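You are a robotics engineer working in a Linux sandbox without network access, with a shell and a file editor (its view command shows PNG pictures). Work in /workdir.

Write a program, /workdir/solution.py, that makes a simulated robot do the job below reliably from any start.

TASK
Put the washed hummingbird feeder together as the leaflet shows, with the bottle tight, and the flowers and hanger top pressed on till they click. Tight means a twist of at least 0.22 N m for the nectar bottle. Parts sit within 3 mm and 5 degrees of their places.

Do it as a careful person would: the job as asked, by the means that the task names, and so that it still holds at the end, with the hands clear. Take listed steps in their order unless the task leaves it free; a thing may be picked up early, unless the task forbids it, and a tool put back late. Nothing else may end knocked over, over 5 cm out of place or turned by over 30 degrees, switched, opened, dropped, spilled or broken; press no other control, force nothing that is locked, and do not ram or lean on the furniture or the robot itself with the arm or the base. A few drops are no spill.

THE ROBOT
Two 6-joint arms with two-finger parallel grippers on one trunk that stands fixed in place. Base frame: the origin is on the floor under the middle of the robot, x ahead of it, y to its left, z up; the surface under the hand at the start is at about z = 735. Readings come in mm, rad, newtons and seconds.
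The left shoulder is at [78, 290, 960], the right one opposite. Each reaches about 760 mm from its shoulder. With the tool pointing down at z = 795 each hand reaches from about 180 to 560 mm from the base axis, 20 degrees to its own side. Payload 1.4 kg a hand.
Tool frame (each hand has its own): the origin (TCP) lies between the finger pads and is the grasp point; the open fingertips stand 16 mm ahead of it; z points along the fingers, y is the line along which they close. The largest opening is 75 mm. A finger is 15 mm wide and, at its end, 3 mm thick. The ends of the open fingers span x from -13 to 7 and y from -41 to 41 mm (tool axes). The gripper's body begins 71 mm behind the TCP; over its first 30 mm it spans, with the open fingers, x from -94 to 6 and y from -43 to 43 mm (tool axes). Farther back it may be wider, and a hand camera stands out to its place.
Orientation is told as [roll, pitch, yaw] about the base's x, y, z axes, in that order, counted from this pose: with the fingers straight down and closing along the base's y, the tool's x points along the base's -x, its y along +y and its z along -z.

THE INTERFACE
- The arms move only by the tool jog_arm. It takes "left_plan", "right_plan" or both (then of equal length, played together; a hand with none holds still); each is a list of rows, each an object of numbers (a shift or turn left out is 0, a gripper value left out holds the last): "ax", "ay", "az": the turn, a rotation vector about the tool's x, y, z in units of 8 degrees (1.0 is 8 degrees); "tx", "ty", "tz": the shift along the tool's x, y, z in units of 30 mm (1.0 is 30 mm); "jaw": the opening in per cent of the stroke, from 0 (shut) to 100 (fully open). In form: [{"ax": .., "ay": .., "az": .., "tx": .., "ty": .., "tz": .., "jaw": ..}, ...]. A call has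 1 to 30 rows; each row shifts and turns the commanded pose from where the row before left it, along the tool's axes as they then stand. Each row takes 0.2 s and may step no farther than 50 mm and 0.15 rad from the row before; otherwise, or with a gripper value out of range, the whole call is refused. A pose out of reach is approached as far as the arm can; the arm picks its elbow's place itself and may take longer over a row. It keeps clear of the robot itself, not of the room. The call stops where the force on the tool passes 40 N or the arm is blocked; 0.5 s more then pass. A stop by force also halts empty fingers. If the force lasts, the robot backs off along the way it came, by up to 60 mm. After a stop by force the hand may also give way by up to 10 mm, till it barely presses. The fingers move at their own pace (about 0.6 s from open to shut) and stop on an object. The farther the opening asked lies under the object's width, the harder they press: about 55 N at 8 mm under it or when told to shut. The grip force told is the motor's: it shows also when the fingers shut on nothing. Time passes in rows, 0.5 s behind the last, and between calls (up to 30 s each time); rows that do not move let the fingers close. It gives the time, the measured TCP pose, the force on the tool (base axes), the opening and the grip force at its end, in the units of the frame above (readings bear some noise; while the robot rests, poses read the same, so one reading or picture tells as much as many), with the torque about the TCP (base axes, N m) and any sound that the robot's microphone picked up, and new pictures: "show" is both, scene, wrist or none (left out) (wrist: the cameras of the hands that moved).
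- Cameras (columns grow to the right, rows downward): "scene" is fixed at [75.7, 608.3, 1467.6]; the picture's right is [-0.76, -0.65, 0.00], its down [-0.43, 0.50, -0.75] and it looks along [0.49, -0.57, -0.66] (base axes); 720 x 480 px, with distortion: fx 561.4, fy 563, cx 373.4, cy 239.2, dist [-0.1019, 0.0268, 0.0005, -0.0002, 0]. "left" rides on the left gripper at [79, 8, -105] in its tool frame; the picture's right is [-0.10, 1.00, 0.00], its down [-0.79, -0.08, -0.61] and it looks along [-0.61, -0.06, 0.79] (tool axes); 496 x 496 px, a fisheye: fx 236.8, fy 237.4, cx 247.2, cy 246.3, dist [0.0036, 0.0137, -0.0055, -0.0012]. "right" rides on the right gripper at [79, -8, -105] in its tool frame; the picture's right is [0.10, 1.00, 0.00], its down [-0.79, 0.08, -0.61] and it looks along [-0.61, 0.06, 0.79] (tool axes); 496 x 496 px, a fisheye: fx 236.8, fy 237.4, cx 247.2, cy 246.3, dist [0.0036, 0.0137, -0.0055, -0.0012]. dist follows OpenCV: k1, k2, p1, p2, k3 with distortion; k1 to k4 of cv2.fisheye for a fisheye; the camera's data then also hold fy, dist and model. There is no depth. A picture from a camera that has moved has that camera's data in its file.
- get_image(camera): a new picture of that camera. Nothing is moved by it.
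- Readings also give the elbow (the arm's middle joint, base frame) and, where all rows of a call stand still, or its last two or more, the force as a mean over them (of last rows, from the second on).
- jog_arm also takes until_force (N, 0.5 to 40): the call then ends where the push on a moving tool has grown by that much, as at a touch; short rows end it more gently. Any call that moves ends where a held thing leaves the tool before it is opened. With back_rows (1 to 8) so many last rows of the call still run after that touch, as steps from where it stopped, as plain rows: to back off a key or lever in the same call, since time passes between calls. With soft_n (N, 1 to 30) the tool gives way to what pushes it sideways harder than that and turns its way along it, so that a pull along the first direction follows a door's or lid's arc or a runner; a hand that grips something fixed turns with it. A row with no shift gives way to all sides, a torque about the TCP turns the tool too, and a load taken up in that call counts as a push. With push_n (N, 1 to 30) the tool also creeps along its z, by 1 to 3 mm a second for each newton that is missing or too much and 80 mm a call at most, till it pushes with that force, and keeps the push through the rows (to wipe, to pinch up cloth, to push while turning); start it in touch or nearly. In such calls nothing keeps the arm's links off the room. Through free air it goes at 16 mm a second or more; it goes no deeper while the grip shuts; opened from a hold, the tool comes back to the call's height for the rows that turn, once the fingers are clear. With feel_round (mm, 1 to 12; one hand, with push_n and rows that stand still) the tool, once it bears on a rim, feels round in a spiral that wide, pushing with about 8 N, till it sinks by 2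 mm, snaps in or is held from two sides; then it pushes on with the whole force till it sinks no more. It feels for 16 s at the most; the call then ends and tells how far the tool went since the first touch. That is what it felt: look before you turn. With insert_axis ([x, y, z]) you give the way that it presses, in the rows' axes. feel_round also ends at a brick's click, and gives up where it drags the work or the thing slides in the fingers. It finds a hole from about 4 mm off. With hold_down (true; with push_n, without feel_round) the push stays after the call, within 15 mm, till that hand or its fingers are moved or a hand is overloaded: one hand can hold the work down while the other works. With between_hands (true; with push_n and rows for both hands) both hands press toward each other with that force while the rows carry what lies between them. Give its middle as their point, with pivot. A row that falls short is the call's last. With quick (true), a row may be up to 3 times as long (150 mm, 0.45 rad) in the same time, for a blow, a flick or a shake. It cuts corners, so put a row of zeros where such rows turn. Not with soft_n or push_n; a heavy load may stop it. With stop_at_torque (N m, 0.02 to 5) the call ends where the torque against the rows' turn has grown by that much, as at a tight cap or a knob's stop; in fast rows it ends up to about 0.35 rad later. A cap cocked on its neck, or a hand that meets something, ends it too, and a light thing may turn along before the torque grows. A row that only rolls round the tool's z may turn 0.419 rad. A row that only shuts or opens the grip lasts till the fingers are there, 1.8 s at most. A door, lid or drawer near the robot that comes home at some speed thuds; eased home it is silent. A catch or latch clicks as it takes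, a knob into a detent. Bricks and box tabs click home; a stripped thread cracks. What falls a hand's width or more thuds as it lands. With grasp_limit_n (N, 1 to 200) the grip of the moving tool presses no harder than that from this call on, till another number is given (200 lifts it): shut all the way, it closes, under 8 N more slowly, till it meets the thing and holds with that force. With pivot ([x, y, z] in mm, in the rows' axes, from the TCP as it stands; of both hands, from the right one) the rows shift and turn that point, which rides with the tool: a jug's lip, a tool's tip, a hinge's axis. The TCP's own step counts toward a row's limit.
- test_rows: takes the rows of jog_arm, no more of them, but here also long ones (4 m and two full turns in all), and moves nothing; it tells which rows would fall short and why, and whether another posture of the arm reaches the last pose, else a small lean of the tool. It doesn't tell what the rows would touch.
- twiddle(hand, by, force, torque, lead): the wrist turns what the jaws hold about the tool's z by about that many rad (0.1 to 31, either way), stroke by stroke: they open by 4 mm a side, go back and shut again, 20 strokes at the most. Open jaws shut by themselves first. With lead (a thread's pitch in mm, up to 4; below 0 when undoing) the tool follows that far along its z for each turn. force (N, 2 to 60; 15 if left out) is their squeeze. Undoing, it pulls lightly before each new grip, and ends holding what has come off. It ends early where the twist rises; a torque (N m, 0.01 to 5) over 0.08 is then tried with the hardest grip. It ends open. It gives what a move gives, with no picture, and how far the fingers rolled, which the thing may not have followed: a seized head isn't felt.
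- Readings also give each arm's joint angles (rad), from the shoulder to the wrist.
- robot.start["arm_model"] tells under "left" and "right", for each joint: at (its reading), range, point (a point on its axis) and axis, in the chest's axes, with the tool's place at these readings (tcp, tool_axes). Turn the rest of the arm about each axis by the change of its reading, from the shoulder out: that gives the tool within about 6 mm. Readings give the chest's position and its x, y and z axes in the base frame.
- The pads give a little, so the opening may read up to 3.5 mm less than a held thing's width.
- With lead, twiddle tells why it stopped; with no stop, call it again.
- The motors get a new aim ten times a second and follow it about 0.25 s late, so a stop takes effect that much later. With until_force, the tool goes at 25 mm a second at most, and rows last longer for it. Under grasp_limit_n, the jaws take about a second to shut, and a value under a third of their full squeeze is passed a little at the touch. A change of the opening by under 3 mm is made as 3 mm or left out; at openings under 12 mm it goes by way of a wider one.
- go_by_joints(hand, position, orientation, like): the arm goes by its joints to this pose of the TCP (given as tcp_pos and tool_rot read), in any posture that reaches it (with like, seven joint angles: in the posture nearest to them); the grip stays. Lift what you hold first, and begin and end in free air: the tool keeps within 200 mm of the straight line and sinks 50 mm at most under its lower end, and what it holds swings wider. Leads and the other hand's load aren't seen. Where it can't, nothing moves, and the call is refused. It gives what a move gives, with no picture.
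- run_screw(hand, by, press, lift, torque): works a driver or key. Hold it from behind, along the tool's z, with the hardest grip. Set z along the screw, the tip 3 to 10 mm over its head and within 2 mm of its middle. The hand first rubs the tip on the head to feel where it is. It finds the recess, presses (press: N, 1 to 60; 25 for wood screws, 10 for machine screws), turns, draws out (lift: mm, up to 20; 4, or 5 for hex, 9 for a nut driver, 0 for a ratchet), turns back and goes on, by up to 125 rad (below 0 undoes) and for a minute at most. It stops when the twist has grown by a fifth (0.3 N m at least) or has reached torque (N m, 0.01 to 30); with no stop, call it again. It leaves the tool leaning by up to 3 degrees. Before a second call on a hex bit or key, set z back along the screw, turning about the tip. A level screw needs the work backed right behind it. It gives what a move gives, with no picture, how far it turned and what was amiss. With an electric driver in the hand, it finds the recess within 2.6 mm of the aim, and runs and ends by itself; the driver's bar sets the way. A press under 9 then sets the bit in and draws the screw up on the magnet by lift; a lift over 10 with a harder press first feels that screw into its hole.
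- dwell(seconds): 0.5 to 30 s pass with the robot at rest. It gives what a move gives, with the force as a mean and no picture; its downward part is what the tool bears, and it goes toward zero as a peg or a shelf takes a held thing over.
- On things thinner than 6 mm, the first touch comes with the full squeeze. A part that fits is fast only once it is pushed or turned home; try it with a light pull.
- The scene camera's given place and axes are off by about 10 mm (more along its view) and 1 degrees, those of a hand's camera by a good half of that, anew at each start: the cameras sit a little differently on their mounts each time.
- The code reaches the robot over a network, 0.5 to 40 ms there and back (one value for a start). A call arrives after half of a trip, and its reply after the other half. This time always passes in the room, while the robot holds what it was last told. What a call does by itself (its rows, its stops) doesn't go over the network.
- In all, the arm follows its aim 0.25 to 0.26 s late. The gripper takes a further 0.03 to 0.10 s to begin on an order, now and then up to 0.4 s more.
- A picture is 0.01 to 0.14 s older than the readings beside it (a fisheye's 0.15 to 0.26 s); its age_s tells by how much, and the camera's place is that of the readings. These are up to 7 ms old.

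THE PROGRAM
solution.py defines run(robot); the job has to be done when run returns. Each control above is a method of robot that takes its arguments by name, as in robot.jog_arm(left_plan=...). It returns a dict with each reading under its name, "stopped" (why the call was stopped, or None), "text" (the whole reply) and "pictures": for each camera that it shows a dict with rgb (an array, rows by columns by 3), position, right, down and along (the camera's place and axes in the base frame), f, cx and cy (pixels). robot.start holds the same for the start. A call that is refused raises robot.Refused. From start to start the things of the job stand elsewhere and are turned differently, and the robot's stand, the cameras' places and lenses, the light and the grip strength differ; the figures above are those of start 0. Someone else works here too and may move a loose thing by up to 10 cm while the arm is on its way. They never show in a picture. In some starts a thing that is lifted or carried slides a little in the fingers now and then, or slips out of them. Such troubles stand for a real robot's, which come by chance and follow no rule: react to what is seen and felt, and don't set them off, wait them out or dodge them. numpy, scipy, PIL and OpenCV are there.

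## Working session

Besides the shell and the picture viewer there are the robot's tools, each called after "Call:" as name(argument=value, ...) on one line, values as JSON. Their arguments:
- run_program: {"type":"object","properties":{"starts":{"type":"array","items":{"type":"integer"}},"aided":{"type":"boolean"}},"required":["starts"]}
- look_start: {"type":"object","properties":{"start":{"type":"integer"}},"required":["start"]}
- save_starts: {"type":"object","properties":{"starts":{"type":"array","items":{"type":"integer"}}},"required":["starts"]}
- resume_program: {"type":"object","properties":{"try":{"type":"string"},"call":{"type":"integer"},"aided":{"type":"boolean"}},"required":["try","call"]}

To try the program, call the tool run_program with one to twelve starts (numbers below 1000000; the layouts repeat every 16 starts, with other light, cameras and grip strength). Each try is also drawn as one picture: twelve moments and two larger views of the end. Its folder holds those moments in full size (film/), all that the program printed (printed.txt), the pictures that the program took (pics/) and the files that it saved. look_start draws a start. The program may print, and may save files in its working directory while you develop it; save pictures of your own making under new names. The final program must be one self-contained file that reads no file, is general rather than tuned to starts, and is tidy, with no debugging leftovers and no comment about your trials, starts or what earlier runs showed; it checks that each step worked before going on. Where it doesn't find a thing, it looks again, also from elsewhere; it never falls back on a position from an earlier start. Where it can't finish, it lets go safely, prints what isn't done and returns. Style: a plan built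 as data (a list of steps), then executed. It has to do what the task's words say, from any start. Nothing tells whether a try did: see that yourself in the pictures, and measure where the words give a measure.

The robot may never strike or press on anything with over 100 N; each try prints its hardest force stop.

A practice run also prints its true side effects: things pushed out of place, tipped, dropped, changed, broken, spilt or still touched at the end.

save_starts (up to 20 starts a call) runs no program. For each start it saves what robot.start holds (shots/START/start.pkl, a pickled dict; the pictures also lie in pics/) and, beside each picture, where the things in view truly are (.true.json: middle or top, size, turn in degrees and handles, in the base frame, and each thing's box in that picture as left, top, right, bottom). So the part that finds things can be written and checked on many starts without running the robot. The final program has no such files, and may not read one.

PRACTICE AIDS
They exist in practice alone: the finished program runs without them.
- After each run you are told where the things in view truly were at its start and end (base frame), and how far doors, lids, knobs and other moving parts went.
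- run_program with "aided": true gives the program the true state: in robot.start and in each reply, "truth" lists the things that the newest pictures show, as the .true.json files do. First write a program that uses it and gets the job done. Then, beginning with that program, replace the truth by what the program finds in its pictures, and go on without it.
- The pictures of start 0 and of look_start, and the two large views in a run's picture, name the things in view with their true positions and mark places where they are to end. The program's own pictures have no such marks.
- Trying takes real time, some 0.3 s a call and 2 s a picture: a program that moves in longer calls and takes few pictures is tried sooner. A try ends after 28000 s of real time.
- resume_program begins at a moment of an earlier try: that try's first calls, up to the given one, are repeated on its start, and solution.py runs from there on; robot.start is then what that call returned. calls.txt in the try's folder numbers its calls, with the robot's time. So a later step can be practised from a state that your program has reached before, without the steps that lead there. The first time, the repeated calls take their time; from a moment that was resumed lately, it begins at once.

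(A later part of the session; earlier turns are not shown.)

```bash
cd /workdir && cat dev/src/f_plan.py dev/src/k_job.py
```

```text
from g_find import *  # dev
# ---------------------------------------------------------------------------
# Choosing grips and ways
# ---------------------------------------------------------------------------

# Where a part can be pinched: the middle, the width, the closing axis (None: any level one),
# how far the fingertips may pass the middle, and the cost of that pinch.
Pinch = namedtuple("Pinch", "middle width axis depths cost")
PINCHES = {
    "dish": [Pinch(42 * Z, 21.8, None, (10, 14), 0)],
    "perch": [Pinch(8.5 * Z, 15.9, Y, (2, 3.5, 5), 0), Pinch(10.5 * Z, 15.9, X, (1.5, 3), 1.5), Pinch(7.5 * Z, 15, Z, (2, 5), 1),
              Pinch((29.1, 0, 3.4), 37.4, Y, (1.5,), 4), Pinch((29.1, 12, 3.4), 6.8, X, (1.5,), 5), Pinch((29.1, -12, 3.4), 6.8, X, (1.5,), 5)],
    "cover": [Pinch(17 * Z, 38, None, (1, 2.5, 4), 0)],
    "flower": [Pinch(14 * Z, 28.3, None, (3, 5, 7), 0), Pinch(3 * Z, 17.4, None, (2, 3.5, 5), 0.5), Pinch(-5 * Z, 17.4, None, (8, 9.5, 11), 0.5)],
    "bottle": [Pinch(98 * Z, 55, None, (10, 16), 0), Pinch(72 * Z, 55, None, (10, 16), 0.3)],
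    "hanger": [Pinch(4.5 * Z, 55, None, (0, 1, 2.5), 0)],
}
# How a part can be let go on flat ground: axis and angle of its tilt, the tilt that it falls to, the cost.
DROPS = {
    "perch": [(Y, 0, 0, 0), (Y, -20, 0, 1), (Y, 20, 0, 1), (X, -20, 0, 1), (X, 20, 0, 1), (Y, -90, -90, 1), (Y, -110, -90, 2)],
    "cover": [(Y, 0, 0, 0)],
    "flower": [(Y, 0, 0, 0), (Y, 65, 65, 0.5), (Y, 90, 65, 1), (Y, 98, 65, 1.5), (Y, 105, 65, 3)],
    "bottle": [(Y, 0, 0, 1), (Y, 90, 90, 1)],
    "hanger": [(Y, 0, 0, 0), (Y, 30, 0, 1), (Y, 55, 0, 2)],
}
PAD = Solid(np.vstack([box((back, 6), (-50, 50), (z,)) for z, back, _ in FINGER[:4]]))  # what the shutting fingers sweep
Grips = namedtuple("Grips", "poses widths costs")
Leg = namedtuple("Leg", "cost arm pick put width goal")  # tool poses; goal is None where the part is set down on the way
SLACK = 14  # how much wider than a part the fingers open
LIFT = 30.0
REGRIP = 3.0  # the cost of setting a part down on the way
SITE_RADIUS = 122.0
TURNS = {**FOLD, "dish": 1}  # like positions that are as good as each other


@lru_cache(None)
def grips(kind):
    """Tool poses in the part's frame, but for those that its symmetry repeats.

    A grip costs less the farther the hand may be off before the pads miss their hold or meet a wider piece."""
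    shape, rows = SHAPES[kind], []
    for pinch in PINCHES[kind]:
        axes = about(2, rad(np.arange(0, 360 / TURNS[kind], 15))) @ Y if pinch.axis is None else [pinch.axis, -pinch.axis]
        for y, depth in itertools.product(axes, pinch.depths):
            z = -Z if abs(y[2]) < 0.5 else X
            R = np.c_[np.cross(y, z), y, z] @ about(1, rad(np.arange(0, 360, 5)))
            poses = frame(R, pinch.middle - R @ [1 - 0.5 * depth, 0, TIP - depth])
            hand = apply(poses, hand_skin(int(pinch.width) + 5))
            core = pinch.middle + np.outer(np.arange(-20, 20, 0.5), Z)
            core = core[shape.distance(core + y * (pinch.width / 2 - 1.6)) < 0]
            margins = [-PAD.distance(apply(inv(poses), core)).min(1)]
            margins += [s.distance(hand).min(1) for s in shape.solids if abs((s.corners - pinch.middle) @ y).max() > pinch.width / 2 + 3]
            margin = np.min(margins, axis=0)
            good = (shape.distance(hand).min(1) > 1) & (margin > 1.2)
            good[good] = make_hand(int(pinch.width) + 5).distance(apply(inv(poses[good]), part_skin(kind))).min(1) > 0
            rows += [(T, pinch.width, pinch.cost + 5 / m - 1) for T, m in zip(poses[good], margin[good].clip(max=5))]
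    return Grips(*map(np.array, zip(*rows)))


def spins(kind, pose):
    """The poses that look like this one; for a round part, one of them has its y axis level."""
    first = np.arctan2(pose[2, 1], pose[2, 0]) if kind in ROUND else 0
    return pose @ frame(about(2, first + 2 * np.pi * np.arange(TURNS[kind]) / TURNS[kind]))


def strain(arm, poses):
    """What it costs the arm to be near its limits; infinite beyond them."""
    q = inverse(shift(-arm.root - arm.flaws[12:]) @ poses) - arm.flaws[:6]
    free = np.minimum(q - LOWEST, HIGHEST - q).min(-1)
    free[free > 0.05] = arm.leeway(q[free > 0.05])
    cost = 12 * np.maximum(0.3 - free, 0) + 3 * np.maximum(1.0 - q[..., 2], 0) ** 2 + 0.3 * q[..., 4] ** 2 + 0.05 * q[..., 5] ** 2
    return np.where(free > 0.05, cost, np.inf)


def crowding(room):
    """What it costs the hand to have so little room; infinite where it has none."""
    return np.where(room > 1.2, 0.3 * np.maximum(4 - room, 0) + 0.04 * np.maximum(12 - room, 0), np.inf)


def backed(poses, by=LIFT):
    """Where a hand comes from to reach these poses."""
    return shift(by * unit(Z - poses[..., :3, 2])) @ poses


def rough_effort(arm, kind, poses, ground, hover=None):
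    """For each pose of a part on bare ground and each grip, the arm's strain and the hand's height over the ground.

    With hover, the hand comes straight down from that height."""
    options = grips(kind)
    heights = np.einsum("ni,gij->ngj", poses[:, 2], options.poses)
    room = np.zeros(heights.shape[:2])
    for width in np.unique(options.widths):
        points, g = hand_skin(int(width + SLACK)), options.widths == width
        room[:, g] = (heights[:, g, :3] @ points[ConvexHull(points).vertices].T).min(-1) + heights[:, g, 3] - np.reshape(ground, (-1, 1))
    n, g = np.nonzero(room > 1.2)
    tools, cost = poses[n] @ options.poses[g], np.full(room.shape, np.inf)
    cost[n, g] = strain(arm, tools) + 0.3 * strain(arm, backed(tools) if hover is None else shift(Z * hover) @ tools)
    return cost, room


def effort(world, arm, kind, poses, ignore, hover=None):
    """What it costs to have the hand on a part amid everything else, for each of its poses and each grip."""
    options, cost = grips(kind), rough_effort(arm, kind, poses, TABLE_TOP, hover)[0]
    for back, slack, weight in ((0, SLACK, 1), (0, 3, 0), (12, SLACK, 0)):
        for width in np.unique(options.widths):
            pairs = np.argwhere((cost < np.inf) & (options.widths == width))
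            for first in range(0, len(pairs), 200):
                n, g = pairs[first:first + 200].T
                room = world.room(backed(poses[n] @ options.poses[g], back), hand_skin(int(width + slack)), ignore, most=12)
                cost[n, g] += crowding(room if weight else np.where(room > 1.2, 12, 0))
    n, g = np.nonzero(cost < np.inf)
    if len(n):
        cost[n, g] += 2.5 * (world.room(poses[n] @ options.poses[g], GAZE, ignore, most=1) < 0)
    return cost


def elbow_room(world, part, p):
    """How far a part, with its middle over these points, is from the others and from the mat's edge."""
    room = abs(world.off_mat(p)) + 12
    for other in world.parts:
        if other is not part:
            room = np.minimum(room, norm((p - other.middle)[:, :2], axis=1) - other.shape.radius)
    return room - part.shape.radius


def free_spots(world, part):
    """Places to set a part down: between the arms, and near and far for each of them."""
    p = np.mgrid[300:640:10, -440:441:10, :1].reshape(3, -1).T.astype(float)
    p[:, 2] = world.ground(p)
    room = np.minimum(elbow_room(world, part, p), norm(p - world.site[:3, 3], axis=1) - SITE_RADIUS + 25 - part.shape.radius)
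    wishes = [(320, 0), (330, 240), (330, -240), (500, 270), (500, -270)]
    costs = [norm(p[:, :2] - wish, axis=1) + 3 * np.maximum(45 - room, 0) + 1e4 * (room < 15) for wish in wishes]
    return np.unique([p[cost.argmin()] for cost in costs if cost.min() < 1e4], axis=0)


def stops(world, part):
    """Ways to set a part down: its pose when let go, the cost, which rest it comes to, and whether that is the same."""
    kind, rows = part.kind, []
    for spot, (axis, tilt, rest, cost), yaw in itertools.product(free_spots(world, part), DROPS[kind], range(0, 360, 15)):
        for spin in (0, 180) if kind in ROUND and tilt else (0,):
            R = about(2, rad(yaw)) @ rot(axis * rad(tilt)) @ about(2, rad(spin))
            at = np.r_[-(R @ part.shape.middle)[:2], -(part.shape.corners @ R[2]).min()]
            rows.append((frame(R, spot + at), cost, (*spot, rest, yaw * (rest != 0 or kind not in ROUND)), tilt == rest))
    poses, costs, rests, stays = map(np.array, zip(*rows))
    return poses, costs, np.unique(rests, axis=0, return_inverse=True)[1].ravel(), stays


def slant(kind):
    """What each grip's lean costs in fitting a part: a leaning hand sees its seat badly and is too soft to press."""
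    lean = np.degrees(np.arccos(-grips(kind).poses[:, 2, 2].clip(-1, 1)))
    return 0.035 * lean + 0.5 * np.maximum(lean - 27, 0) * (kind not in ("dish", "bottle"))


def plan_leg(world, arms, part, goals=(), hover=LIFT, shake=0.0):
    """The first move on the cheapest way of a part to one of the goals; with no goals, to any free spot.

    shake varies the costs, so that another try takes another grip."""
    kind, options = part.kind, grips(part.kind)
    own = options.costs + shake * np.random.default_rng(int(1000 * shake)).random(len(options.costs))
    sources = spins(kind, part.pose)
    ends = np.array([pose for goal in goals for pose in spins(kind, goal)]).reshape(-1, 4, 4)
    picks = {arm: effort(world, arm, kind, sources, [part]) + own for arm in arms}
    if min(cost.min() for cost in picks.values()) == np.inf:
        return None
    puts = {arm: effort(world, arm, kind, ends, world.carried(part), hover) + slant(kind) for arm in arms}
    exact = {arm: np.ones(len(ends), bool) for arm in arms}

    def cheapest():
        while True:
            totals = np.array([picks[arm].min(0) + puts[arm].min(0, initial=np.inf) for arm in arms])
            a, g = np.unravel_index(totals.argmin(), totals.shape)
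            if totals[a, g] == np.inf:
                return None
            arm = arms[a]
            n = puts[arm][:, g].argmin()
            if exact[arm][n]:
                goal = n // TURNS[kind] if n < len(goals) * TURNS[kind] else None
                return Leg(totals[a, g], arm, sources[picks[arm][:, g].argmin()] @ options.poses[g], ends[n] @ options.poses[g], options.widths[g], goal)
            puts[arm][n], exact[arm][n] = effort(world, arm, kind, ends[n:n + 1], [part])[0] + costs[n - len(ends)], True

    leg = cheapest()
    if kind not in DROPS or (leg and leg.cost < 1.5 * REGRIP):
        return leg
    poses, costs, rests, stays = stops(world, part)
    there = {}
    for arm in arms:
        cost, room = rough_effort(arm, kind, poses, world.ground(poses[:, :3, 3]))
        there[arm] = cost + crowding(room)
    onward = np.full(rests.max() + 1, np.inf)  # the cost from each rest on
    for _ in range(3):
        for arm in arms:
            finish = np.vstack([puts[arm], there[arm] + (costs + onward[rests])[:, None]]).min(0)
            np.minimum.at(onward, rests[stays], REGRIP + (there[arm][stays] + own + finish).min(1))
    costs = costs + (onward[rests] if len(goals) else 0)
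    ends = np.concatenate([ends, poses])
    for arm in arms:
        puts[arm], exact[arm] = np.vstack([puts[arm], there[arm] + costs[:, None]]), np.r_[exact[arm], np.zeros(len(poses), bool)]
    return cheapest()


def drag_way(world, part):
    """Shifts, cell by cell, that take a part a stretch toward a free place within easy reach."""
    cell = 5.0
    p = part.middle + np.mgrid[-50:51, -70:71, :1].reshape(3, -1).T * cell
    p = p[world.ground(p) <= world.ground(part.middle)]
    room = np.minimum(elbow_room(world, part, p), LEAFLET.distance(apply(inv(world.mat), p)) - part.shape.radius)
    far = world.stretch(p)
    toll = 1 + 0.3 * np.maximum(22 - room, 0) + 0.1 * np.maximum(far - 690, 0)
    links = KDTree(p).sparse_distance_matrix(KDTree(p), 2.3 * cell).multiply(toll)
    start = norm(p - part.middle, axis=1).argmin()
    cost, before = dijkstra(links, indices=start, return_predecessors=True)
    cost += 20 * (np.maximum(abs(far - 450) - 150, 0) + np.maximum(32 - room, 0) + np.maximum(25 - norm(p - p[start], axis=1), 0))
    way = [cost.argmin()]
    while way[0] != start:
        way.insert(0, before[way[0]])
    way = p[way] - p[start]
    return way[np.cumprod(norm(way, axis=1) < 80) > 0]


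def crown(part):
    """The middle of what is highest on a part."""
    p = apply(part.pose, part.shape.corners)
    top = p[p[:, 2] > p[:, 2].max() - 0.08 * part.shape.radius]
    return np.r_[(top.min(0) + top.max(0))[:2] / 2, p[:, 2].max()]


def plan_drag(world, part, way):
    """The arm, its pose with a corner of the shut fingertips on the part's crown, and the loose parts in its way or sight."""
    tips = box((-4.3, 6), (-2.5, 2.5), (TIP,))
    azimuth, lean, roll = rad(np.array(np.meshgrid(range(-20, 21, 10), np.arange(35, 63, 2.5), (-65, -55, -45, 45, 55, 65))).reshape(3, -1))
    others = [other for other in world.loose() if other is not part and norm(other.middle - part.middle) < 300]
    points, found = np.vstack([hand_skin(0), GAZE]), []
    for arm in world.arms:
        R = upright(azimuth + np.arctan2(*(part.middle - arm.root)[1::-1]), lean, roll)
        p = apply(frame(R), tips)
        poses = frame(R, crown(part) - p[np.arange(len(p)), p[..., 2].argmin(1)])
        along = [shift(move - 4 * Z) @ poses for move in way[[0, len(way) // 2, -1]]]
        cost = strain(arm, shift(Z * 25) @ poses) + 3 * lean + 6 * abs(roll) + world.shake * world.rng.random(len(poses))
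        cost += sum(strain(arm, T) + crowding(world.room(T, hand_skin(0), world.loose())) for T in along)
        for k in np.argsort(cost)[:60]:
            swept = np.vstack([apply(T[k], points) for T in along])
            blocking = [other for other in others if other.shape.distance(apply(inv(other.pose), swept)).min() < 4]
            found.append((cost[k] + 8 * len(blocking), arm, poses[k], blocking))
    cost, arm, pose, blocking = min(found, key=lambda option: option[0])
    log("drag", part.kind, part.middle, arm.name, cost, way[-1], angle(pose[:3, 2], -Z), pose[:3, 0], arm.joints(pose).round(2).tolist(), [b.kind for b in blocking])  # dev
    if cost == np.inf:
        raise Mishap(f"the {part.kind} is out of reach")
    return arm, pose, blocking


def resting_place(world, arm):
    """The best pose in which to set the held part down, with the grip as it is."""
    part = arm.held
    if part is world.dish:
        poses = world.site @ frame(about(2, rad(np.arange(0, 360, 15))))
        costs = np.zeros(len(poses))
    else:
        poses, costs = stops(world, part)[:2]
        poses, costs = np.concatenate([spins(part.kind, pose) for pose in poses]), np.repeat(costs, TURNS[part.kind])
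    tools, points = poses @ inv(arm.in_hand), hand_skin(round(arm.width + SLACK))
    lowest = (tools[:, 2, :3] @ points[ConvexHull(points).vertices].T).min(1) + tools[:, 2, 3]
    drops = np.maximum(world.ground(poses[:, :3, 3]) + 2 - lowest, 0)  # where the hand meets the ground first
    tools = shift(drops[:, None] * Z) @ tools
    costs = costs + drops + strain(arm, tools) + strain(arm, shift(Z * 20) @ tools)
    for k in np.argsort(costs)[:3000]:
        if costs[k] < np.inf and world.room(tools[k:k + 1], points, world.carried(part))[0] > 1:
            return shift(drops[k] * Z) @ poses[k]
    raise Mishap(f"there is no place for the {part.kind}")


def raised(arm, q, rise, pull):
    """Joint angles for the hand higher up and nearer to the shoulder; where they are out of reach, the shoulder alone lifts it."""
    T = arm.tool(q)
    straight = arm.joints(shift(Z * rise + pull * unit((arm.root - T[:3, 3]) * [1, 1, 0])) @ T)
    return next((p for p in (straight, q - np.eye(6)[1] * rise / 400) if rise > 0 and arm.leeway(p) > min(arm.leeway(q), 0.03) and p[2] > min(q[2], EASY_ELBOW) - 0.05), q)


def route(world, arm, goal):
    """Joint angles that take the hand, and what it holds, to the goal clear of everything."""
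    ends, points, carried = np.array([arm.q, arm.joints(goal)]), hand_skin(round(arm.width)), []
    if arm.held:
        carried = world.carried(arm.held)
        points = np.vstack([points, *(apply(arm.in_hand @ inv(arm.held.pose) @ part.pose, part_skin(part.kind)) for part in carried)])
    tools = arm.tool(ends)
    rooms = world.room(tools, points, carried)
    lead = (tools[:, 2, 3] - tools[:, 2, 3].min()) * (rooms > 24)  # an end that is high and free needs less of a rise
    best, most = None, -np.inf
    for rise, pull in ((0, 0), (30, 0), (30, 20), (70, 10), (70, 50), (130, 30), (130, 90), (190, 120)):
        first, last = (raised(arm, q, rise - ahead, pull) for q, ahead in zip(ends, lead))
        legs = ((ends[0], first, 18), (first, last, 30), (last, ends[1], 18))
        path = np.vstack([sweep(a, b, pace) for a, b, pace in legs if pace == 30 or (a != b).any()])
        checked = np.vstack([(np.vstack([arm.q, path[:-1]]) + path) / 2, path])
        poses = arm.tool(checked)
        need = np.min([room + 0.25 * norm(gap(T, poses) * [1, 1, 1, 100, 100, 100], axis=1) for room, T in zip(rooms, tools)], 0) - 3
        room = world.room(poses, points, carried)
        spare = (room - np.minimum(need, 22)).min()
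        if spare > most and (room > np.minimum(need - 6, 6)).all() and arm.leeway(checked).min() > min(arm.leeway(ends[0]), 0) - 0.03:
            best, most = path, spare
        if most > 0:
            break
    if best is None:
        raise Mishap("there is no clear way")
    return best


def home(arm):
    return frame(DOWN, (240, 450 * arm.side, 975))


def is_home(arm):
    return norm(gap(arm.pose, home(arm))[:3]) < 40


def go(world, arm, goal):
    """Takes the hand to the goal, with the other one out of the way."""
    for each in sorted(world.arms, key=lambda each: each is arm):
        if each.adrift and world.room(each.pose[None], hand_skin(round(each.width)), [each.held])[0] > 10:
            each.anchor()
        if each is arm or not is_home(each):
            each.travel(route(world, each, goal if each is arm else home(each)))
from j_hands import *  # dev
# ---------------------------------------------------------------------------
# The job
# ---------------------------------------------------------------------------

FAR = 670.0  # parts farther out than this are dragged nearer first


def burdens(world, part):
    """The loose parts that lie over a part."""
    raised = apply(shift(np.outer((8, 16, 24, 32), Z)) @ part.pose, part_skin(part.kind)).reshape(-1, 3)
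    return [other for other in world.loose() if other is not part and other.shape.distance(apply(inv(other.pose), raised)).min() < 1.5]


def move(world, part, goals=(), seats=(), hover=LIFT, first=True):
    """Takes a part one leg on its way, or else what lies over it; tells whether there was a way."""
    if first and any(move(world, other, first=False) for other in burdens(world, part)):
        return True
    if part.failures > 2 or world.stretch(part.middle) > FAR:
        return False
    leg = plan_leg(world, world.arms, part, goals, hover, world.shake)
    if leg:
        log("leg", part.kind, part.middle, part.tilt, leg.arm.name, leg.cost, leg.goal, leg.put[:3, 3], angle(leg.pick[:3, 2], -Z), angle(leg.put[:3, 2], -Z))  # dev
        pose = leg.put @ inv(leg.pick) @ part.pose
        part.failures += 1
        take(world, leg, part)
        part.failures = 0
        pose = aligned(part.kind, pose, leg.put @ leg.arm.in_hand)
        if seats and leg.goal is not None:
            fit_on(world, leg.arm, seats[leg.goal], pose)
        else:
            set_down(world, leg.arm, pose)
    return bool(leg)


def fetch(world, part, first=True):
    """Drags a part that cannot be pinched where it lies, or first shifts what is in the way of that."""
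    way = drag_way(world, part)
    arm, pose, blocking = plan_drag(world, part, way)
    if not blocking:
        part.failures = 0
        drag(world, arm, part, pose, way)
    elif not any(move(world, other) for other in blocking):
        if not first:
            raise Mishap(f"the {part.kind} is hemmed in")
        fetch(world, blocking[0], False)


def in_the_way(world, place):
    """The loose parts that the feeder needs the room of, if it stands at the place."""
    return [part for part in world.loose() if norm((apply(part.pose, part.shape.corners) - place)[:, :2], axis=1).min() < SITE_RADIUS]


def choose_site(world):
    """A place between the arms, at the mat's near edge, with few parts in the way."""
    sites = [world.mat @ shift(72 - MAT_HALF[0], y, 0) for y in np.arange(-200, 201, 5)]
    middle = np.mean([arm.root + arm.flaws[12:] for arm in world.arms], axis=0)
    return min(sites, key=lambda T: len(in_the_way(world, T[:3, 3])) + ((T[1, 3] - middle[1]) / 45) ** 2)


def handy_pegs(world, dish):
    """The free pegs that point toward the robot, if the dish had this pose."""
    return [k for k in world.free_seats("perch") if (dish @ turn(Z * k * np.pi / 3))[0, 0] < -0.4]


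def dish_is_ready(world):
    there = norm(gap(world.dish.pose, world.site)[:3]) < 30
    return not world.free_seats("perch") or (there and handy_pegs(world, world.dish.pose))


def set_dish(world):
    """Stands the dish at the site, with free pegs toward the robot."""
    for part in in_the_way(world, world.site[:3, 3]):
        if move(world, part):
            return
    goals = [world.site @ turn(Z * rad(30 + 60 * k)) for k in range(6)]
    most = max(len(handy_pegs(world, goal)) for goal in goals)
    if not move(world, world.dish, [goal for goal in goals if len(handy_pegs(world, goal)) == most]):
        fetch(world, world.dish)


def install(world, kind):
    """Brings one part of the kind onto the feeder, or nearer to that."""
    if not world.loose(kind):
        seek(world, [kind])
    for part in in_the_way(world, world.dish.pose[:3, 3]):
        if part.kind != kind and move(world, part):
            return
    numbers = handy_pegs(world, world.dish.pose) if kind == "perch" else world.free_seats(kind)
    seats = [(kind, number) for number in numbers]
    parts = sorted(world.loose(kind), key=lambda part: norm(part.middle - world.dish.middle))
    if not parts:
        raise Mishap(f"no {kind} is to be seen")
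    if not any(move(world, part, [world.seat(*seat) for seat in seats], seats, JOINTS[kind].ledge + 24) for part in parts):
        fetch(world, parts[0])


def recover(world):
    """Has both hands empty and clear of the parts."""
    for arm in world.arms:
        if arm.held and arm.width > 5:
            if world.room((arm.pose @ arm.in_hand)[None], part_skin(arm.held.kind), world.carried(arm.held))[0] < 15:
                lift(arm, 40)
            set_down(world, arm, resting_place(world, arm))
        elif arm.held or world.room(arm.pose[None], hand_skin(round(arm.width)))[0] < 8:
            world.forget(arm.held)
            let_go(world, arm)


def get_to_know(world):
    """Calibrates the arms on the dish where it first stands, and takes stock of the table."""
    world.floor = UNSEEN
    for arm in world.arms:
        arm.rounds = []
        go(world, arm, home(arm))
    find_dish(world.arms[0].robot, world)
    for arm in world.arms:
        calibrate(world, arm)
    stood = world.dish.pose
    find_feeder(world)
    if norm(gap(stood, world.dish.pose)[:3]) > 10:
        raise Mishap("the dish was moved meanwhile")
    world.dish.pose = stood
    survey(world)
    world.site = choose_site(world)
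    world.surveyed = True


def fine_tune(world):
    """Calibrates an arm again, in the low postures in which it is to work."""
    calibrate(world, min((arm for arm in world.arms if len(arm.rounds) < 2), key=is_home))


Step = namedtuple("Step", "name done act tries")


def fitting(name, kind, tries):
    return Step(name, lambda world: not world.free_seats(kind), lambda world: install(world, kind), tries)


PLAN = [
    Step("find the parts", lambda world: world.surveyed, get_to_know, 5),
    Step("know where the feeder stands", lambda world: world.located, find_feeder, 12),
    Step("set the dish ready", dish_is_ready, set_dish, 20),
    Step("tune the arms to the work", lambda world: all(len(arm.rounds) > 1 for arm in world.arms), fine_tune, 8),
    fitting("put the six perches on their pegs", "perch", 40),
    fitting("put the cover on the dish", "cover", 12),
    fitting("click the six flowers onto the cover", "flower", 50),
    fitting("set the bottle on the post", "bottle", 15),
    Step("screw the bottle tight", lambda world: world.tight, tighten, 30),
    fitting("click the hanger top onto the bottle", "hanger", 15),
]


def execute(world):
    """Always works on the first step that is not done, until none is left or one has used up its tries."""
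    left = {step.name: step.tries for step in PLAN}
    while step := next((step for step in PLAN if not step.done(world)), None):
        if not left[step.name]:
            break
        left[step.name] -= 1
        checkpoint(world, step.name)  # dev
        try:
            recover(world)
            step.act(world)
            world.shake = 0.0
        except Mishap as mishap:
            print(f"{step.name}: {mishap}")
            log("MISHAP", mishap)  # dev
            world.shake += 0.4


def withdraw(world):
    """Lets go of everything and takes both hands home."""
    for arm in world.arms * 3:
        with suppress(Mishap):
            recover(world)
        with suppress(Mishap):
            if arm.held:
                let_go(world, arm)
            if not is_home(arm):
                lift(arm, 20)
                go(world, arm, home(arm))


def run(robot):
    world = World([Arm(robot, name) for name in ("left", "right")])
    for arm in world.arms:
        find_mount(arm, robot.start["pictures"][arm.name])
    execute(world)
    withdraw(world)
    for step in PLAN:
        if not step.done(world):
            print("Not done:", step.name)
```

```bash
cd /workdir && cat dev/src/d_arm.py dev/src/e_world.py dev/src/b_parts.py
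```

```text
from c_vision import *  # dev
# ---------------------------------------------------------------------------
# The arms
# ---------------------------------------------------------------------------

AXES = (2, 1, 1, 1, 0, 2)
LINKS = np.array([[20.4, 0, 0], [0, 0, 264], [-59.9, 0, 245], [0.4, 0, 74.5], [0, 0, 0], [44, 0, 165.7]])
MASSES = np.array([0, 1.47, 0.98, 0.47, 0.4, 0.7])
FOREARM, STRAIGHT = norm(LINKS[2]), np.arctan2(59.9, 245)
LOWEST = np.array([-2.5, -1.53, STRAIGHT + 0.21, -1.53, -1.53, -2.05])
HIGHEST = np.array([2.5, 2.05, 3.05, 1.53, 1.53, 2.05])
EASY_ELBOW = 0.8  # straighter than this, the readings lose touch with the true arm
DOWN = np.diag([-1.0, 1, -1])
STIFFNESS = np.array([80, 80, 80, 10, 10, 10]) * 1000.0  # N mm a radian
WIDEST = 75.0

# What the robot keeps its hands from, counted from a shoulder with y outward: the beam that carries the arms, and
# upright posts (x, y, top, radius) for the arm's own foot and the other arm at home. The hand counts as balls.
BEAM = np.array([105, 130, -100])
POSTS = np.array([[0, 0, 0, 65], [0, -600, 400, 65], [170, -740, 400, 70]])
BALLS = np.array([[84, 0, -115, 25], [-38, 0, -65, 75], [-40, 0, -175, 42], [-55, 0, -235, 25], [-17, 0, -15, 47]])

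# What parts the true arm from its readings: joint offsets, the joints' give per N m, a shift of the shoulder.
USUAL_FLAWS = np.r_[np.zeros(6), rad([0, 0.06, 0.01, 0.4, 0.5, 2.0]), np.zeros(3)]
FLAW_SPREAD = np.r_[rad([2, 1.5, 1.5, 4, 4, 4]), rad([0.01, 0.02, 0.03, 0.15, 0.5, 0.5]), 15, 15, 15]


def about(axis, a):
    """Rotations about a coordinate axis by an array of angles."""
    i, j = (axis + 1) % 3, (axis + 2) % 3
    R = np.zeros(np.shape(a) + (3, 3))
    R[..., axis, axis] = 1
    R[..., i, i] = R[..., j, j] = np.cos(a)
    R[..., j, i], R[..., i, j] = np.sin(a), -np.sin(a)
    return R


def chain(q):
    """The tool's pose from the shoulder, and a point and the direction of each joint's axis."""
    R, p, points, axes = np.eye(3), np.zeros(q.shape[:-1] + (3,)), [], []
    for k, axis in enumerate(AXES):
        R = R @ about(axis, q[..., k])
        points.append(p)
        axes.append(R[..., axis])
        p = p + R @ LINKS[k]
    return frame(R, p), points, axes


def forward(q):
    return chain(q)[0]


def weight(q):
    """The torque of the arm's weight on each joint."""
    tool, points, axes = chain(q)
    middles = [(a + b) / 2 for a, b in zip(points, points[1:])] + [(tool @ [-30, 0, -90, 1])[..., :3]]
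    levers = [sum(MASSES[m] * (middles[m] - points[k]) for m in range(k, 6)) for k in range(6)]
    return np.stack([(np.cross(r, -0.00981 * Z) * a).sum(-1) for r, a in zip(levers, axes)], -1)


def inverse(T):
    """Joint angles for tool poses; the elbow comes out straight where they are out of reach."""
    wrist = T[..., :3, 3] - T[..., :3, :3] @ LINKS[5]
    yaw = np.arctan2(wrist[..., 1], wrist[..., 0])
    M = about(2, -yaw) @ T[..., :3, :3]
    pitch = np.arctan2(M[..., 0, 2], M[..., 2, 2]) % (2 * np.pi)
    w = (about(2, -yaw) @ wrist[..., None])[..., 0] - about(1, pitch) @ LINKS[3] - LINKS[0]
    upper = LINKS[1, 2]
    bend = np.arccos(np.clip(((w * w).sum(-1) - upper ** 2 - FOREARM ** 2) / (2 * upper * FOREARM), -1, 1))
    lift = np.arctan2(w[..., 0], w[..., 2]) - np.arctan2(FOREARM * np.sin(bend), upper + FOREARM * np.cos(bend))
    return np.stack([yaw, lift, bend + STRAIGHT, pitch - lift - bend - STRAIGHT,
                     -np.arcsin(np.clip(M[..., 1, 2], -1, 1)), np.arctan2(M[..., 1, 0], M[..., 1, 1])], -1)


def upright(azimuth, lean, roll=0.0):
    """A tool orientation: fingers leaning from straight down toward an azimuth, rolled about themselves."""
    return about(2, azimuth) @ about(1, -lean) @ DOWN @ about(2, roll)


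# The hand in the tool's frame. Finger sections: z, back face x, thickness.
FINGER = [(16, -4.3, 2.5), (6, -16.1, 4.3), (-5, -25.5, 5.7), (-20, -37.6, 10.3), (-36, -50.5, 17), (-52, -67.3, 23.2)]
TIP = 16.0


@lru_cache(None)
def make_hand(width):
    cuts = [box((back, 6 + 0.02 * (TIP - z)), (width / 2 + 0.04 * (TIP - z), width / 2 + thick), (z,)) for z, back, thick in FINGER]
    solids = [np.vstack(pair) * [1, s, 1] for pair in zip(cuts, cuts[1:]) for s in (1, -1)]
    half = max(43, width / 2 + 24)
    hand = Shape([(s, BLACK) for s in solids + [box((-94, 7), (-half, half), (-100, -62))]], step=1.0, seam=0.15)
    hand.edges = hand.edges[hand.edges["p"][:, 2] > -45]
    return hand


class Mishap(Exception):
    """Something did not go as it should; the step is taken up again from what is then seen."""


class Arm:
    """One arm: its readings, where its hand truly is, and its moves. Poses are the true tool's."""

    def __init__(self, robot, name):
        self.robot, self.name = robot, name
        self.side = 1 if name == "left" else -1
        self.root = np.add(robot.start["chest position"], (60, 300 * self.side, 0))
        self.flaws = USUAL_FLAWS
        self.rounds = []  # the sightings from which the flaws were reckoned
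        self.white = np.full(3, 180.0)  # the colour of the grey mat in this hand's camera
        self.held = self.in_hand = None  # the part in the fingers, and its pose in the tool's frame
        self.clicks = 0  # how many it has heard
        self.read(robot.start)
        self.aim, self.adrift = self.q, True  # the joint angles last commanded, and whether they are in doubt
        self.mount = inv(shift(self.root) @ forward(self.q)) @ camera_pose(robot.start["pictures"][name])

    def read(self, reply):
        R = Rotation.from_euler("xyz", reply[self.name + "_tool_rot"]).as_matrix() @ DOWN
        self.q = inverse(frame(R, reply[self.name + "_tcp_pos"] - self.root))
        self.width = reply[self.name + "_width"]
        self.force, self.moment = np.array(reply[self.name + "_ft_force"]), np.array(reply[self.name + "_moment"])
        self.clicks += "snap" in str(reply.get("heard"))

    def tool(self, q, flaws=None):
        flaws = self.flaws if flaws is None else flaws
        return shift(self.root + flaws[12:]) @ forward(q + flaws[:6] + flaws[6:12] * weight(q))

    def joints(self, T):
        """The readings at which the tool truly has these poses; past a limit where it cannot."""
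        true = inverse(shift(-self.root - self.flaws[12:]) @ T)
        q = true - self.flaws[:6] - self.flaws[6:12] * weight(true)
        q[..., 2] = np.where(true[..., 2] < STRAIGHT + 0.1, STRAIGHT, q[..., 2])
        return q

    def leeway(self, q):
        """How far joint angles stay from their nearest limit (rad); 150 mm of room to the robot's body count as 1."""
        p = apply(forward(q), BALLS[:, :3]) * (1, self.side, 1)
        rooms = [norm(np.maximum(p - BEAM, 0), axis=-1)]
        rooms += [norm(np.maximum(p - (x, y, top), (-1e4, -1e4, 0)), axis=-1) - radius for x, y, top, radius in POSTS]
        return np.minimum(np.minimum(q - LOWEST, HIGHEST - q).min(-1), (np.min(rooms, 0) - BALLS[:, 3]).min(-1) / 150)

    @property
    def pose(self):
        return self.tool(self.q)

    def jog(self, rows, **options):
        try:
            reply = self.robot.jog_arm(**{self.name + "_plan": rows}, **options)
        except self.robot.Refused as why:
            raise Mishap(f"a move was refused ({why})") from why
        self.read(reply)
        trace(self, rows, options, reply)  # dev
        why = reply["stopped"] or next((key for key in reply if "out of reach" in key), None)
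        if why:
            self.aim, self.adrift = self.q, True
            raise Mishap(f"the {self.name} arm stopped ({why})")
        return reply

    def anchor(self):
        """Makes the commanded pose, which a stop leaves only roughly known, certain again."""
        T = shift(self.root) @ forward(self.aim)
        with suppress(self.robot.Refused):
            self.read(self.robot.go_by_joints(hand=self.name, position=T[:3, 3].tolist(),
                                              orientation=Rotation.from_matrix(T[:3, :3] @ DOWN).as_euler("xyz").tolist()))
            self.adrift = False

    def command(self, aims):
        """Commands joint angles, one row each, or more where they lie far apart."""
        aims = np.clip(aims, LOWEST - 0.03, HIGHEST + 0.03)
        aims = np.vstack([sweep(a, b, 36) for a, b in zip([self.aim, *aims], aims)] + [np.zeros((0, 6))])
        for first in range(0, len(aims), 30):
            some = aims[first:first + 30]
            poses = forward(np.vstack([self.aim, some]))
            self.jog([row(step) for step in inv(poses[:-1]) @ poses[1:]])
            self.aim = some[-1]

    def follow(self, path):
        """Moves through joint angles, the command staying as far ahead of the readings as it is."""
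        self.command(path + self.aim - self.q)

    def travel(self, path):
        """Moves through joint angles, the command's lead fading on the way."""
        self.command(path + np.linspace(self.aim - self.q, 0, len(path) + 1)[1:])

    def glide(self, goal, pace=10.0):
        """Moves in a straight line, pace millimetres a row."""
        path = self.joints(line(self.pose, goal, pace))
        if self.leeway(path).min() < -0.03:
            raise Mishap("a place is out of reach")
        self.follow(path)

    def settle(self, goal, within=0.9, tries=6):
        """Corrects for the joints' friction until the tool rests at the goal, or on something."""
        for _ in range(tries):
            miss = gap(self.pose, goal)
            if norm(miss * [1, 1, 1, 30, 30, 30]) < within or self.force @ unit(miss[:3]) < -4.5:
                break
            self.glide(nudge(self.pose, 0.8 * miss))

    def lead(self, force, point):
        """How far the command must lead the joints for a point of the tool to press with a force."""
        motion = gap(self.pose, self.tool(self.q + 1e-5 * np.eye(6))) / 1e-5
        return motion @ np.r_[force, np.cross(point - self.pose[:3, 3], force)] / STIFFNESS

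    def ease(self):
        """Takes the command back until the tool hardly bears down any more."""
        for _ in range(4):
            if self.force[2] > 3.5:
                self.command([self.aim + self.lead(Z * (self.force[2] - 1), self.pose[:3, 3])])

    def twist(self, point):
        """The torque on the tool about the vertical through a point (N m)."""
        return self.moment[2] + np.cross(self.pose[:3, 3] - point, self.force)[2] / 1000

    def jaws(self, width):
        self.jog([{"jaw": float(np.clip(100 * width / WIDEST, 0, 100))}, {}, {}], grasp_limit_n=200)

    def pinch(self, width):
        """Shuts the fingers gently, so that nothing is shot out of them, and then firmly if they have met that width."""
        for force in (7, 200):
            self.jog([{"jaw": 0}, {}, {}], grasp_limit_n=force)
            log("  width", self.width, width)  # dev
            if not -4 < self.width - width < 3:
                return False
        return True

    def look(self):
        picture = self.jog([{}, {}], show="wrist")["pictures"][self.name]
        view = View(picture, self.pose @ self.mount, self.white)
        view.screens.append((make_hand(round(self.width)), self.pose, 1.0))
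        keep_view(self, picture, view)  # dev
        return view


def row(step):
    turned, shifted = np.degrees(rotvec(step)) / 8, step[:3, 3] / 30
    return dict(zip(("ax", "ay", "az", "tx", "ty", "tz"), map(float, (*turned, *shifted))))


def line(start, goal, pace):
    whole = gap(start, goal)
    n = int(max(norm(whole[:3]) / pace, norm(whole[3:]) / (0.006 * pace))) + 1
    return np.array([nudge(start, whole * k / n) for k in range(1, n + 1)])


def sweep(a, b, pace=30.0):
    """Joint angles from a to b, in steps of at most pace millimetres and with no joint much faster."""
    elbow = abs(b[2] - a[2]) / (0.12 * max(min(a[2], b[2]) - STRAIGHT, 0.15))  # it is slowest where it is nearly straight
    for n in itertools.count(int(max(abs(b - a).max() / (0.0036 * pace), elbow)) + 1):
        path = np.linspace(a, b, n + 1)
        T = forward(path)
        steps = inv(T[:-1]) @ T[1:]
        if norm(steps[:, :3, 3], axis=1).max() < pace and norm(rotvec(steps), axis=1).max() < 0.004 * pace:
            return path[1:]
from d_arm import *  # dev
from b_parts import *  # dev
# ---------------------------------------------------------------------------
# What is on the table, and the room that it leaves for the hands
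# ---------------------------------------------------------------------------

TABLE_TOP, MAT_TOP = 735.0, 747.0
UNSEEN = 895.0  # nothing on the table is higher than this
MAT_HALF = np.array([165.0, 355.0])
LEAFLET = Shape([(np.vstack([box((168, 300), (-208, 208), (-12,)), box((275, 300), (-208, 208), (310,))]), WHITE)], step=100)
GAZE = np.array([(1 - t) * p + t * np.array([79, 0, -105]) for t in (0.33, 0.45, 0.6, 0.8) for p in ring(9, 12, 4)])  # from the hand's camera


def skin(corners, spacing):
    """Points along the edges and face diagonals of a convex body."""
    pairs = {tuple(sorted(pair)) for face in ConvexHull(corners).simplices for pair in itertools.combinations(face, 2)}
    points = np.vstack([corners, *(Shape.dots(corners[a], corners[b], spacing) for a, b in pairs)])
    return points[np.unique(np.floor(points / (0.6 * spacing)), axis=0, return_index=True)[1]]


@lru_cache(None)
def hand_skin(width):
    fingers = make_hand(width).solids[:-1]
    body = box((-94, 9), (-48, 48), (-100, -62))
    rail = box((-94, -62), (-48, 48), (-51,))
    camera = box((64, 94), (-22, 22), (-127, -96))
    boom = box((0, 70), (-12, 12), (-135, -115))
    wrist = lathe([(36, -110), (36, -250)], 6, at=(-44, 0))
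    points = [s.corners for s in fingers] + [skin(s.corners, 5 + 1.5 * k) for k, s in enumerate(fingers)]
    points += [body, rail, camera, skin(np.vstack([body, rail]), 24), skin(camera, 16), skin(boom, 30), skin(wrist, 45)]
    return np.unique(np.vstack(points).round(2), axis=0)


@lru_cache(None)
def part_skin(kind):
    return np.vstack([skin(s.corners, 5) for s in SHAPES[kind].solids])


class Part:
    """A part, where it was last seen, and how well."""

    def __init__(self, kind, pose, merit=0.0):
        self.kind, self.pose, self.merit = kind, pose, merit
        self.seen = pose  # as the camera has it, which may be a little over or under the ground
        self.failures = 0  # how often it was not picked up from where it lies

    @property
    def shape(self):
        return SHAPES[self.kind]

    @property
    def middle(self):
        return apply(self.pose, self.shape.middle)

    @property
    def tilt(self):
        return angle(self.pose[:3, 2], Z)


class World:
    """The arms, the table, the mat (a frame at the middle of its top), the leaflet behind it, and the parts."""

    def __init__(self, arms):
        self.arms = arms
        self.floor = UNSEEN  # the hands stay above this
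        self.mat = self.site = shift(570, 0, MAT_TOP)  # the site is where the feeder is put together
        self.dish = Part("dish", self.site)
        self.parts = [self.dish]
        self.mounted = {}  # (kind, number) of a seat: the part on it
        self.surveyed = self.tight = False
        self.located = True  # whether the feeder was there at the last look
        self.missed = self.site[:3, 3]  # where a part was last missed
        self.shake = 0.0  # grows with each mishap, so that the next try goes another way
        self.rng = np.random.default_rng(0)

    @property
    def feeder(self):
        return [self.dish, *self.mounted.values()]

    def loose(self, kind=None):
        return [part for part in self.parts if part not in self.feeder and kind in (None, part.kind)]

    def base(self, kind):
        """The part that carries those of this kind."""
        return self.mounted.get((JOINTS[kind].base, 0), self.dish)

    def seat(self, kind, number):
        return self.base(kind).pose @ turn(Z * number * np.pi / 3) @ shift(JOINTS[kind].at)

    def free_seats(self, kind):
        return [number for number in range(JOINTS[kind].count) if (kind, number) not in self.mounted]

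    def put(self, part, pose):
        """Notes a new pose; the feeder's parts move together."""
        move = pose @ inv(part.pose)
        for each in self.carried(part):
            each.pose = trued(move @ each.pose)

    def carried(self, part):
        """What moves with a part."""
        return self.feeder if part in self.feeder else [part]

    def forget(self, part):
        if part in self.loose():
            self.parts.remove(part)
            self.missed = part.middle

    def off_mat(self, p):
        """How far points lie beside the mat; negative over it."""
        return (abs(apply(inv(self.mat), p)[..., :2]) - MAT_HALF).max(-1)

    def ground(self, p):
        return np.where(self.off_mat(p) < 0, MAT_TOP, TABLE_TOP)

    def stretch(self, p):
        """How far out from the nearer shoulder points lie."""
        return np.min([norm((p - arm.root - arm.flaws[12:])[..., :2], axis=-1) for arm in self.arms], axis=0)

    def room(self, poses, points, ignore=(), most=25.0):
        """The least distance from the points, carried to each pose, to anything."""
        p = apply(poses, points)
        room = np.minimum(p[..., 2] - self.floor, np.maximum(self.off_mat(p) - 1, p[..., 2] - MAT_TOP)).clip(max=most)
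        lowest, highest = p.min((0, 1)) - most, p.max((0, 1)) + most
        for shape, pose in [(LEAFLET, self.mat)] + [(part.shape, part.pose) for part in self.parts if part not in ignore]:
            corners = apply(pose, shape.corners)
            low, high = corners.min(0), corners.max(0)
            if (low < highest).all() and (high > lowest).all():
                near = np.nonzero((p[..., 2] < high[2] + most) & (p[..., 0] > low[0] - most))
                inside = ((p[near] > low - most) & (p[near] < high + most)).all(1)
                near = tuple(index[inside] for index in near)
                room[near] = np.minimum(room[near], shape.distance(apply(inv(pose), p[near])))
        return room.min(-1)
from a_geom import *  # dev
# The parts. Each has its origin at the middle of its underside, with z up as it is assembled.

HEX = 1 / np.cos(np.pi / 6)
PEG_RADIUS, PIN_RADIUS = 80.0, 47.0
THREAD, PITCH = 9.0, 3.0  # the bottle runs down so far, so far a turn


def make_dish():
    inner, outer = 61.8, 65.1
    wall = np.array([[r, s * r * np.tan(np.pi / 6), z] for r in (inner, outer) for s in (-1, 1) for z in (0, 25.1)])
    solids = [lathe([(inner * HEX, 0), (inner * HEX, 3)], 6, np.pi / 6), lathe([(10.9, 3), (10.9, 51.5), (9.9, 52.5)])]
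    solids += around(6, wall) + around(6, box((outer, 90), (-7.9, 7.9), (0, 3.1)))
    solids += around(6, box((PEG_RADIUS - 2.8, PEG_RADIUS + 2.8), (-2.8, 2.8), (3.1, 19.2)))
    return Shape([(s, WHITE) for s in solids], step=2.5)


def make_cover():
    plate = lathe([(68.8 * HEX, 0), (68.8 * HEX, 9.2), (67.8 * HEX, 10.1)], 6, np.pi / 6)
    studs = [lathe([(18.9, 10.1), (18.9, 22)], 32), *around(6, lathe([(4, 10.1), (4, 17.2), (3.2, 18)], 16, at=(PIN_RADIUS, 0)))]
    feet = [ring(18.9, 10.1, 32), *around(6, ring(4, 10.1, 12, at=(PIN_RADIUS, 0)))]
    return Shape([(plate, RED)] + [(s, WHITE) for s in studs], [(h, Z) for h in (ring(11.8, 22), *feet)], step=2.5)


def make_perch():
    bar = apply(shift(29.1, 0, 3.1) @ turn(X * np.pi / 2), lathe([(2.6, -18.7), (3.4, -17.9), (3.4, 17.9), (2.6, 18.7)], 16))
    solids = [box((-7.95, 7.95), (-7.95, 7.95), (0, 15)), box((7.95, 29.1), (-2.9, 2.9), (0.1, 5)), bar]
    holes = [(ring(3.65 * 2 ** 0.5, z, 4, np.pi / 4), n) for z, n in ((15, Z), (0, -Z))]
    return Shape([(s, GREEN) for s in solids], holes, step=1.2)


def make_flower():
    solids = [lathe([(8.7, 0), (8.7, 11.9)])] + around(5, lathe([(8.22, 11.9), (8.22, 16.4)], 36, at=(5.92, 0)))
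    return Shape([(s, YELLOW) for s in solids], [(ring(4.4, 0), -Z), (ring(4.4, 16.4), Z)], step=1.2)


def make_bottle():
    solids = [(lathe([(21.2, 0), (21.2, 15.3)], 32), RED), (lathe([(5.1, 122), (5.1, 132.8), (4.1, 133.8)], 16), RED),
              (lathe([(16, 15.3), (28, 40.5), (28, 111), (20, 122)], 32), CLEAR)]
    return Shape(solids, [(ring(12, 0), -Z)])


def make_hanger():
    hoop = [apply(shift(0, 0, 30.4) @ turn(Y * k * np.pi / 8) @ shift(10, 0, 0), ring(2.4, 0, 12)) for k in range(17)]
    solids = [lathe([(28, 0), (28, 8.4), (17.6, 15.3), (5, 20.9)], 40)] + [np.vstack(pair) for pair in zip(hoop, hoop[1:])]
    return Shape([(s, RED) for s in solids], step=1.5, seam=0.12)


SHAPES = {"dish": make_dish(), "cover": make_cover(), "perch": make_perch(),
          "flower": make_flower(), "bottle": make_bottle(), "hanger": make_hanger()}
ROUND = ("flower", "hanger", "bottle")
FOLD = {"dish": 6, "cover": 6, "perch": 1, "flower": 24, "bottle": 24, "hanger": 24}  # like positions in a full turn


def aligned(kind, pose, like):
    """The pose, turned about its axis to the like position that is nearest to another."""
    spin, step = heading(inv(pose) @ like), 2 * np.pi / FOLD[kind]
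    return pose @ turn(Z * (spin if kind in ROUND else step * round(spin / step)))


# Where each part goes: the part that carries it, how many seats there are, where the first lies,
# how high above its seat the part stands if it misses its peg, and whether it clicks home.
Joint = namedtuple("Joint", "base count at ledge clicks")
JOINTS = {
    "perch": Joint("dish", 6, (PEG_RADIUS, 0, 3.1), 16.1, False),
    "cover": Joint("dish", 1, (0, 0, 19), 27.5, False),
    "flower": Joint("cover", 6, (PIN_RADIUS, 0, 10.1), 7.9, True),
    "bottle": Joint("dish", 1, (0, 0, 41), 11.5, False),
    "hanger": Joint("bottle", 1, (0, 0, 122), 11.8, True),
}
```

```bash
cd /workdir && export OMP_NUM_THREADS=1 OPENBLAS_NUM_THREADS=1 && cat tmp/dg.py && ls -d runs/049* runs/050* && python3 tmp/dg.py 049 050 2>&1 | cut -c1-220 | tail -60
```

```text
"""drag outcomes: dg.py RUNGLOB"""
import re,glob,sys,numpy as np
for f in sorted(sum((glob.glob(f'/workdir/runs/{a}*/log.txt') for a in sys.argv[1:]),[])):
    L=open(f).read().split('\n'); out=[]
    for i,l in enumerate(L):
        m=re.match(r'\[(\d+)\]\s+bearing \[(.*)\]',l)
        if m:
            d=[x for x in L[:i] if re.match(r'\[\d+\] drag ',x)][-1]; kind=d.split()[2]
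            def seen(x): k=re.search(r'seen %s \[(.*)\] (\S+) \S+ was -inf'%kind,x); return k and (np.array(k[1].split(),float),float(k[2]))
            a=[s for s in map(seen,L[:i]) if s][-1:]; b=[s for s in map(seen,L[i:]) if s][:1]
            if a and b: out.append(f"{m[1]}:{kind[0]}{a[0][1]:.0f}>{b[0][1]:.0f} z{float(m[2].split()[2]):.0f} {np.linalg.norm(a[0][0]-b[0][0]):.0f}mm")
    if out: print(f.split('/')[-2],' | '.join(out))
runs/049_start48
runs/050_start49
runs/050_start51
runs/050_start52
runs/050_start55
runs/050_start56
runs/050_start58
runs/050_start59
runs/050_start60
runs/050_start61
runs/050_start62
runs/050_start63
050_start52 739:b90>90 z-2 2mm | 763:f0>0 z-1 3mm | 790:b90>90 z-2 2mm | 814:b91>91 z-2 10mm | 839:f0>63 z-0 10mm | 863:f63>64 z-9 4mm | 886:f63>0 z-9 13mm | 911:b90>90 z-2 8mm | 936:b90>90 z-2 13mm | 996:f0>63 z-0 9mm |
050_start55 765:f178>179 z-5 74mm | 793:f179>180 z-4 81mm
050_start61 682:f179>179 z-3 77mm | 706:f180>179 z-4 76mm
050_start63 838:f0>66 z-0 9mm | 861:f65>179 z-5 33mm | 887:f179>180 z-4 79mm
```

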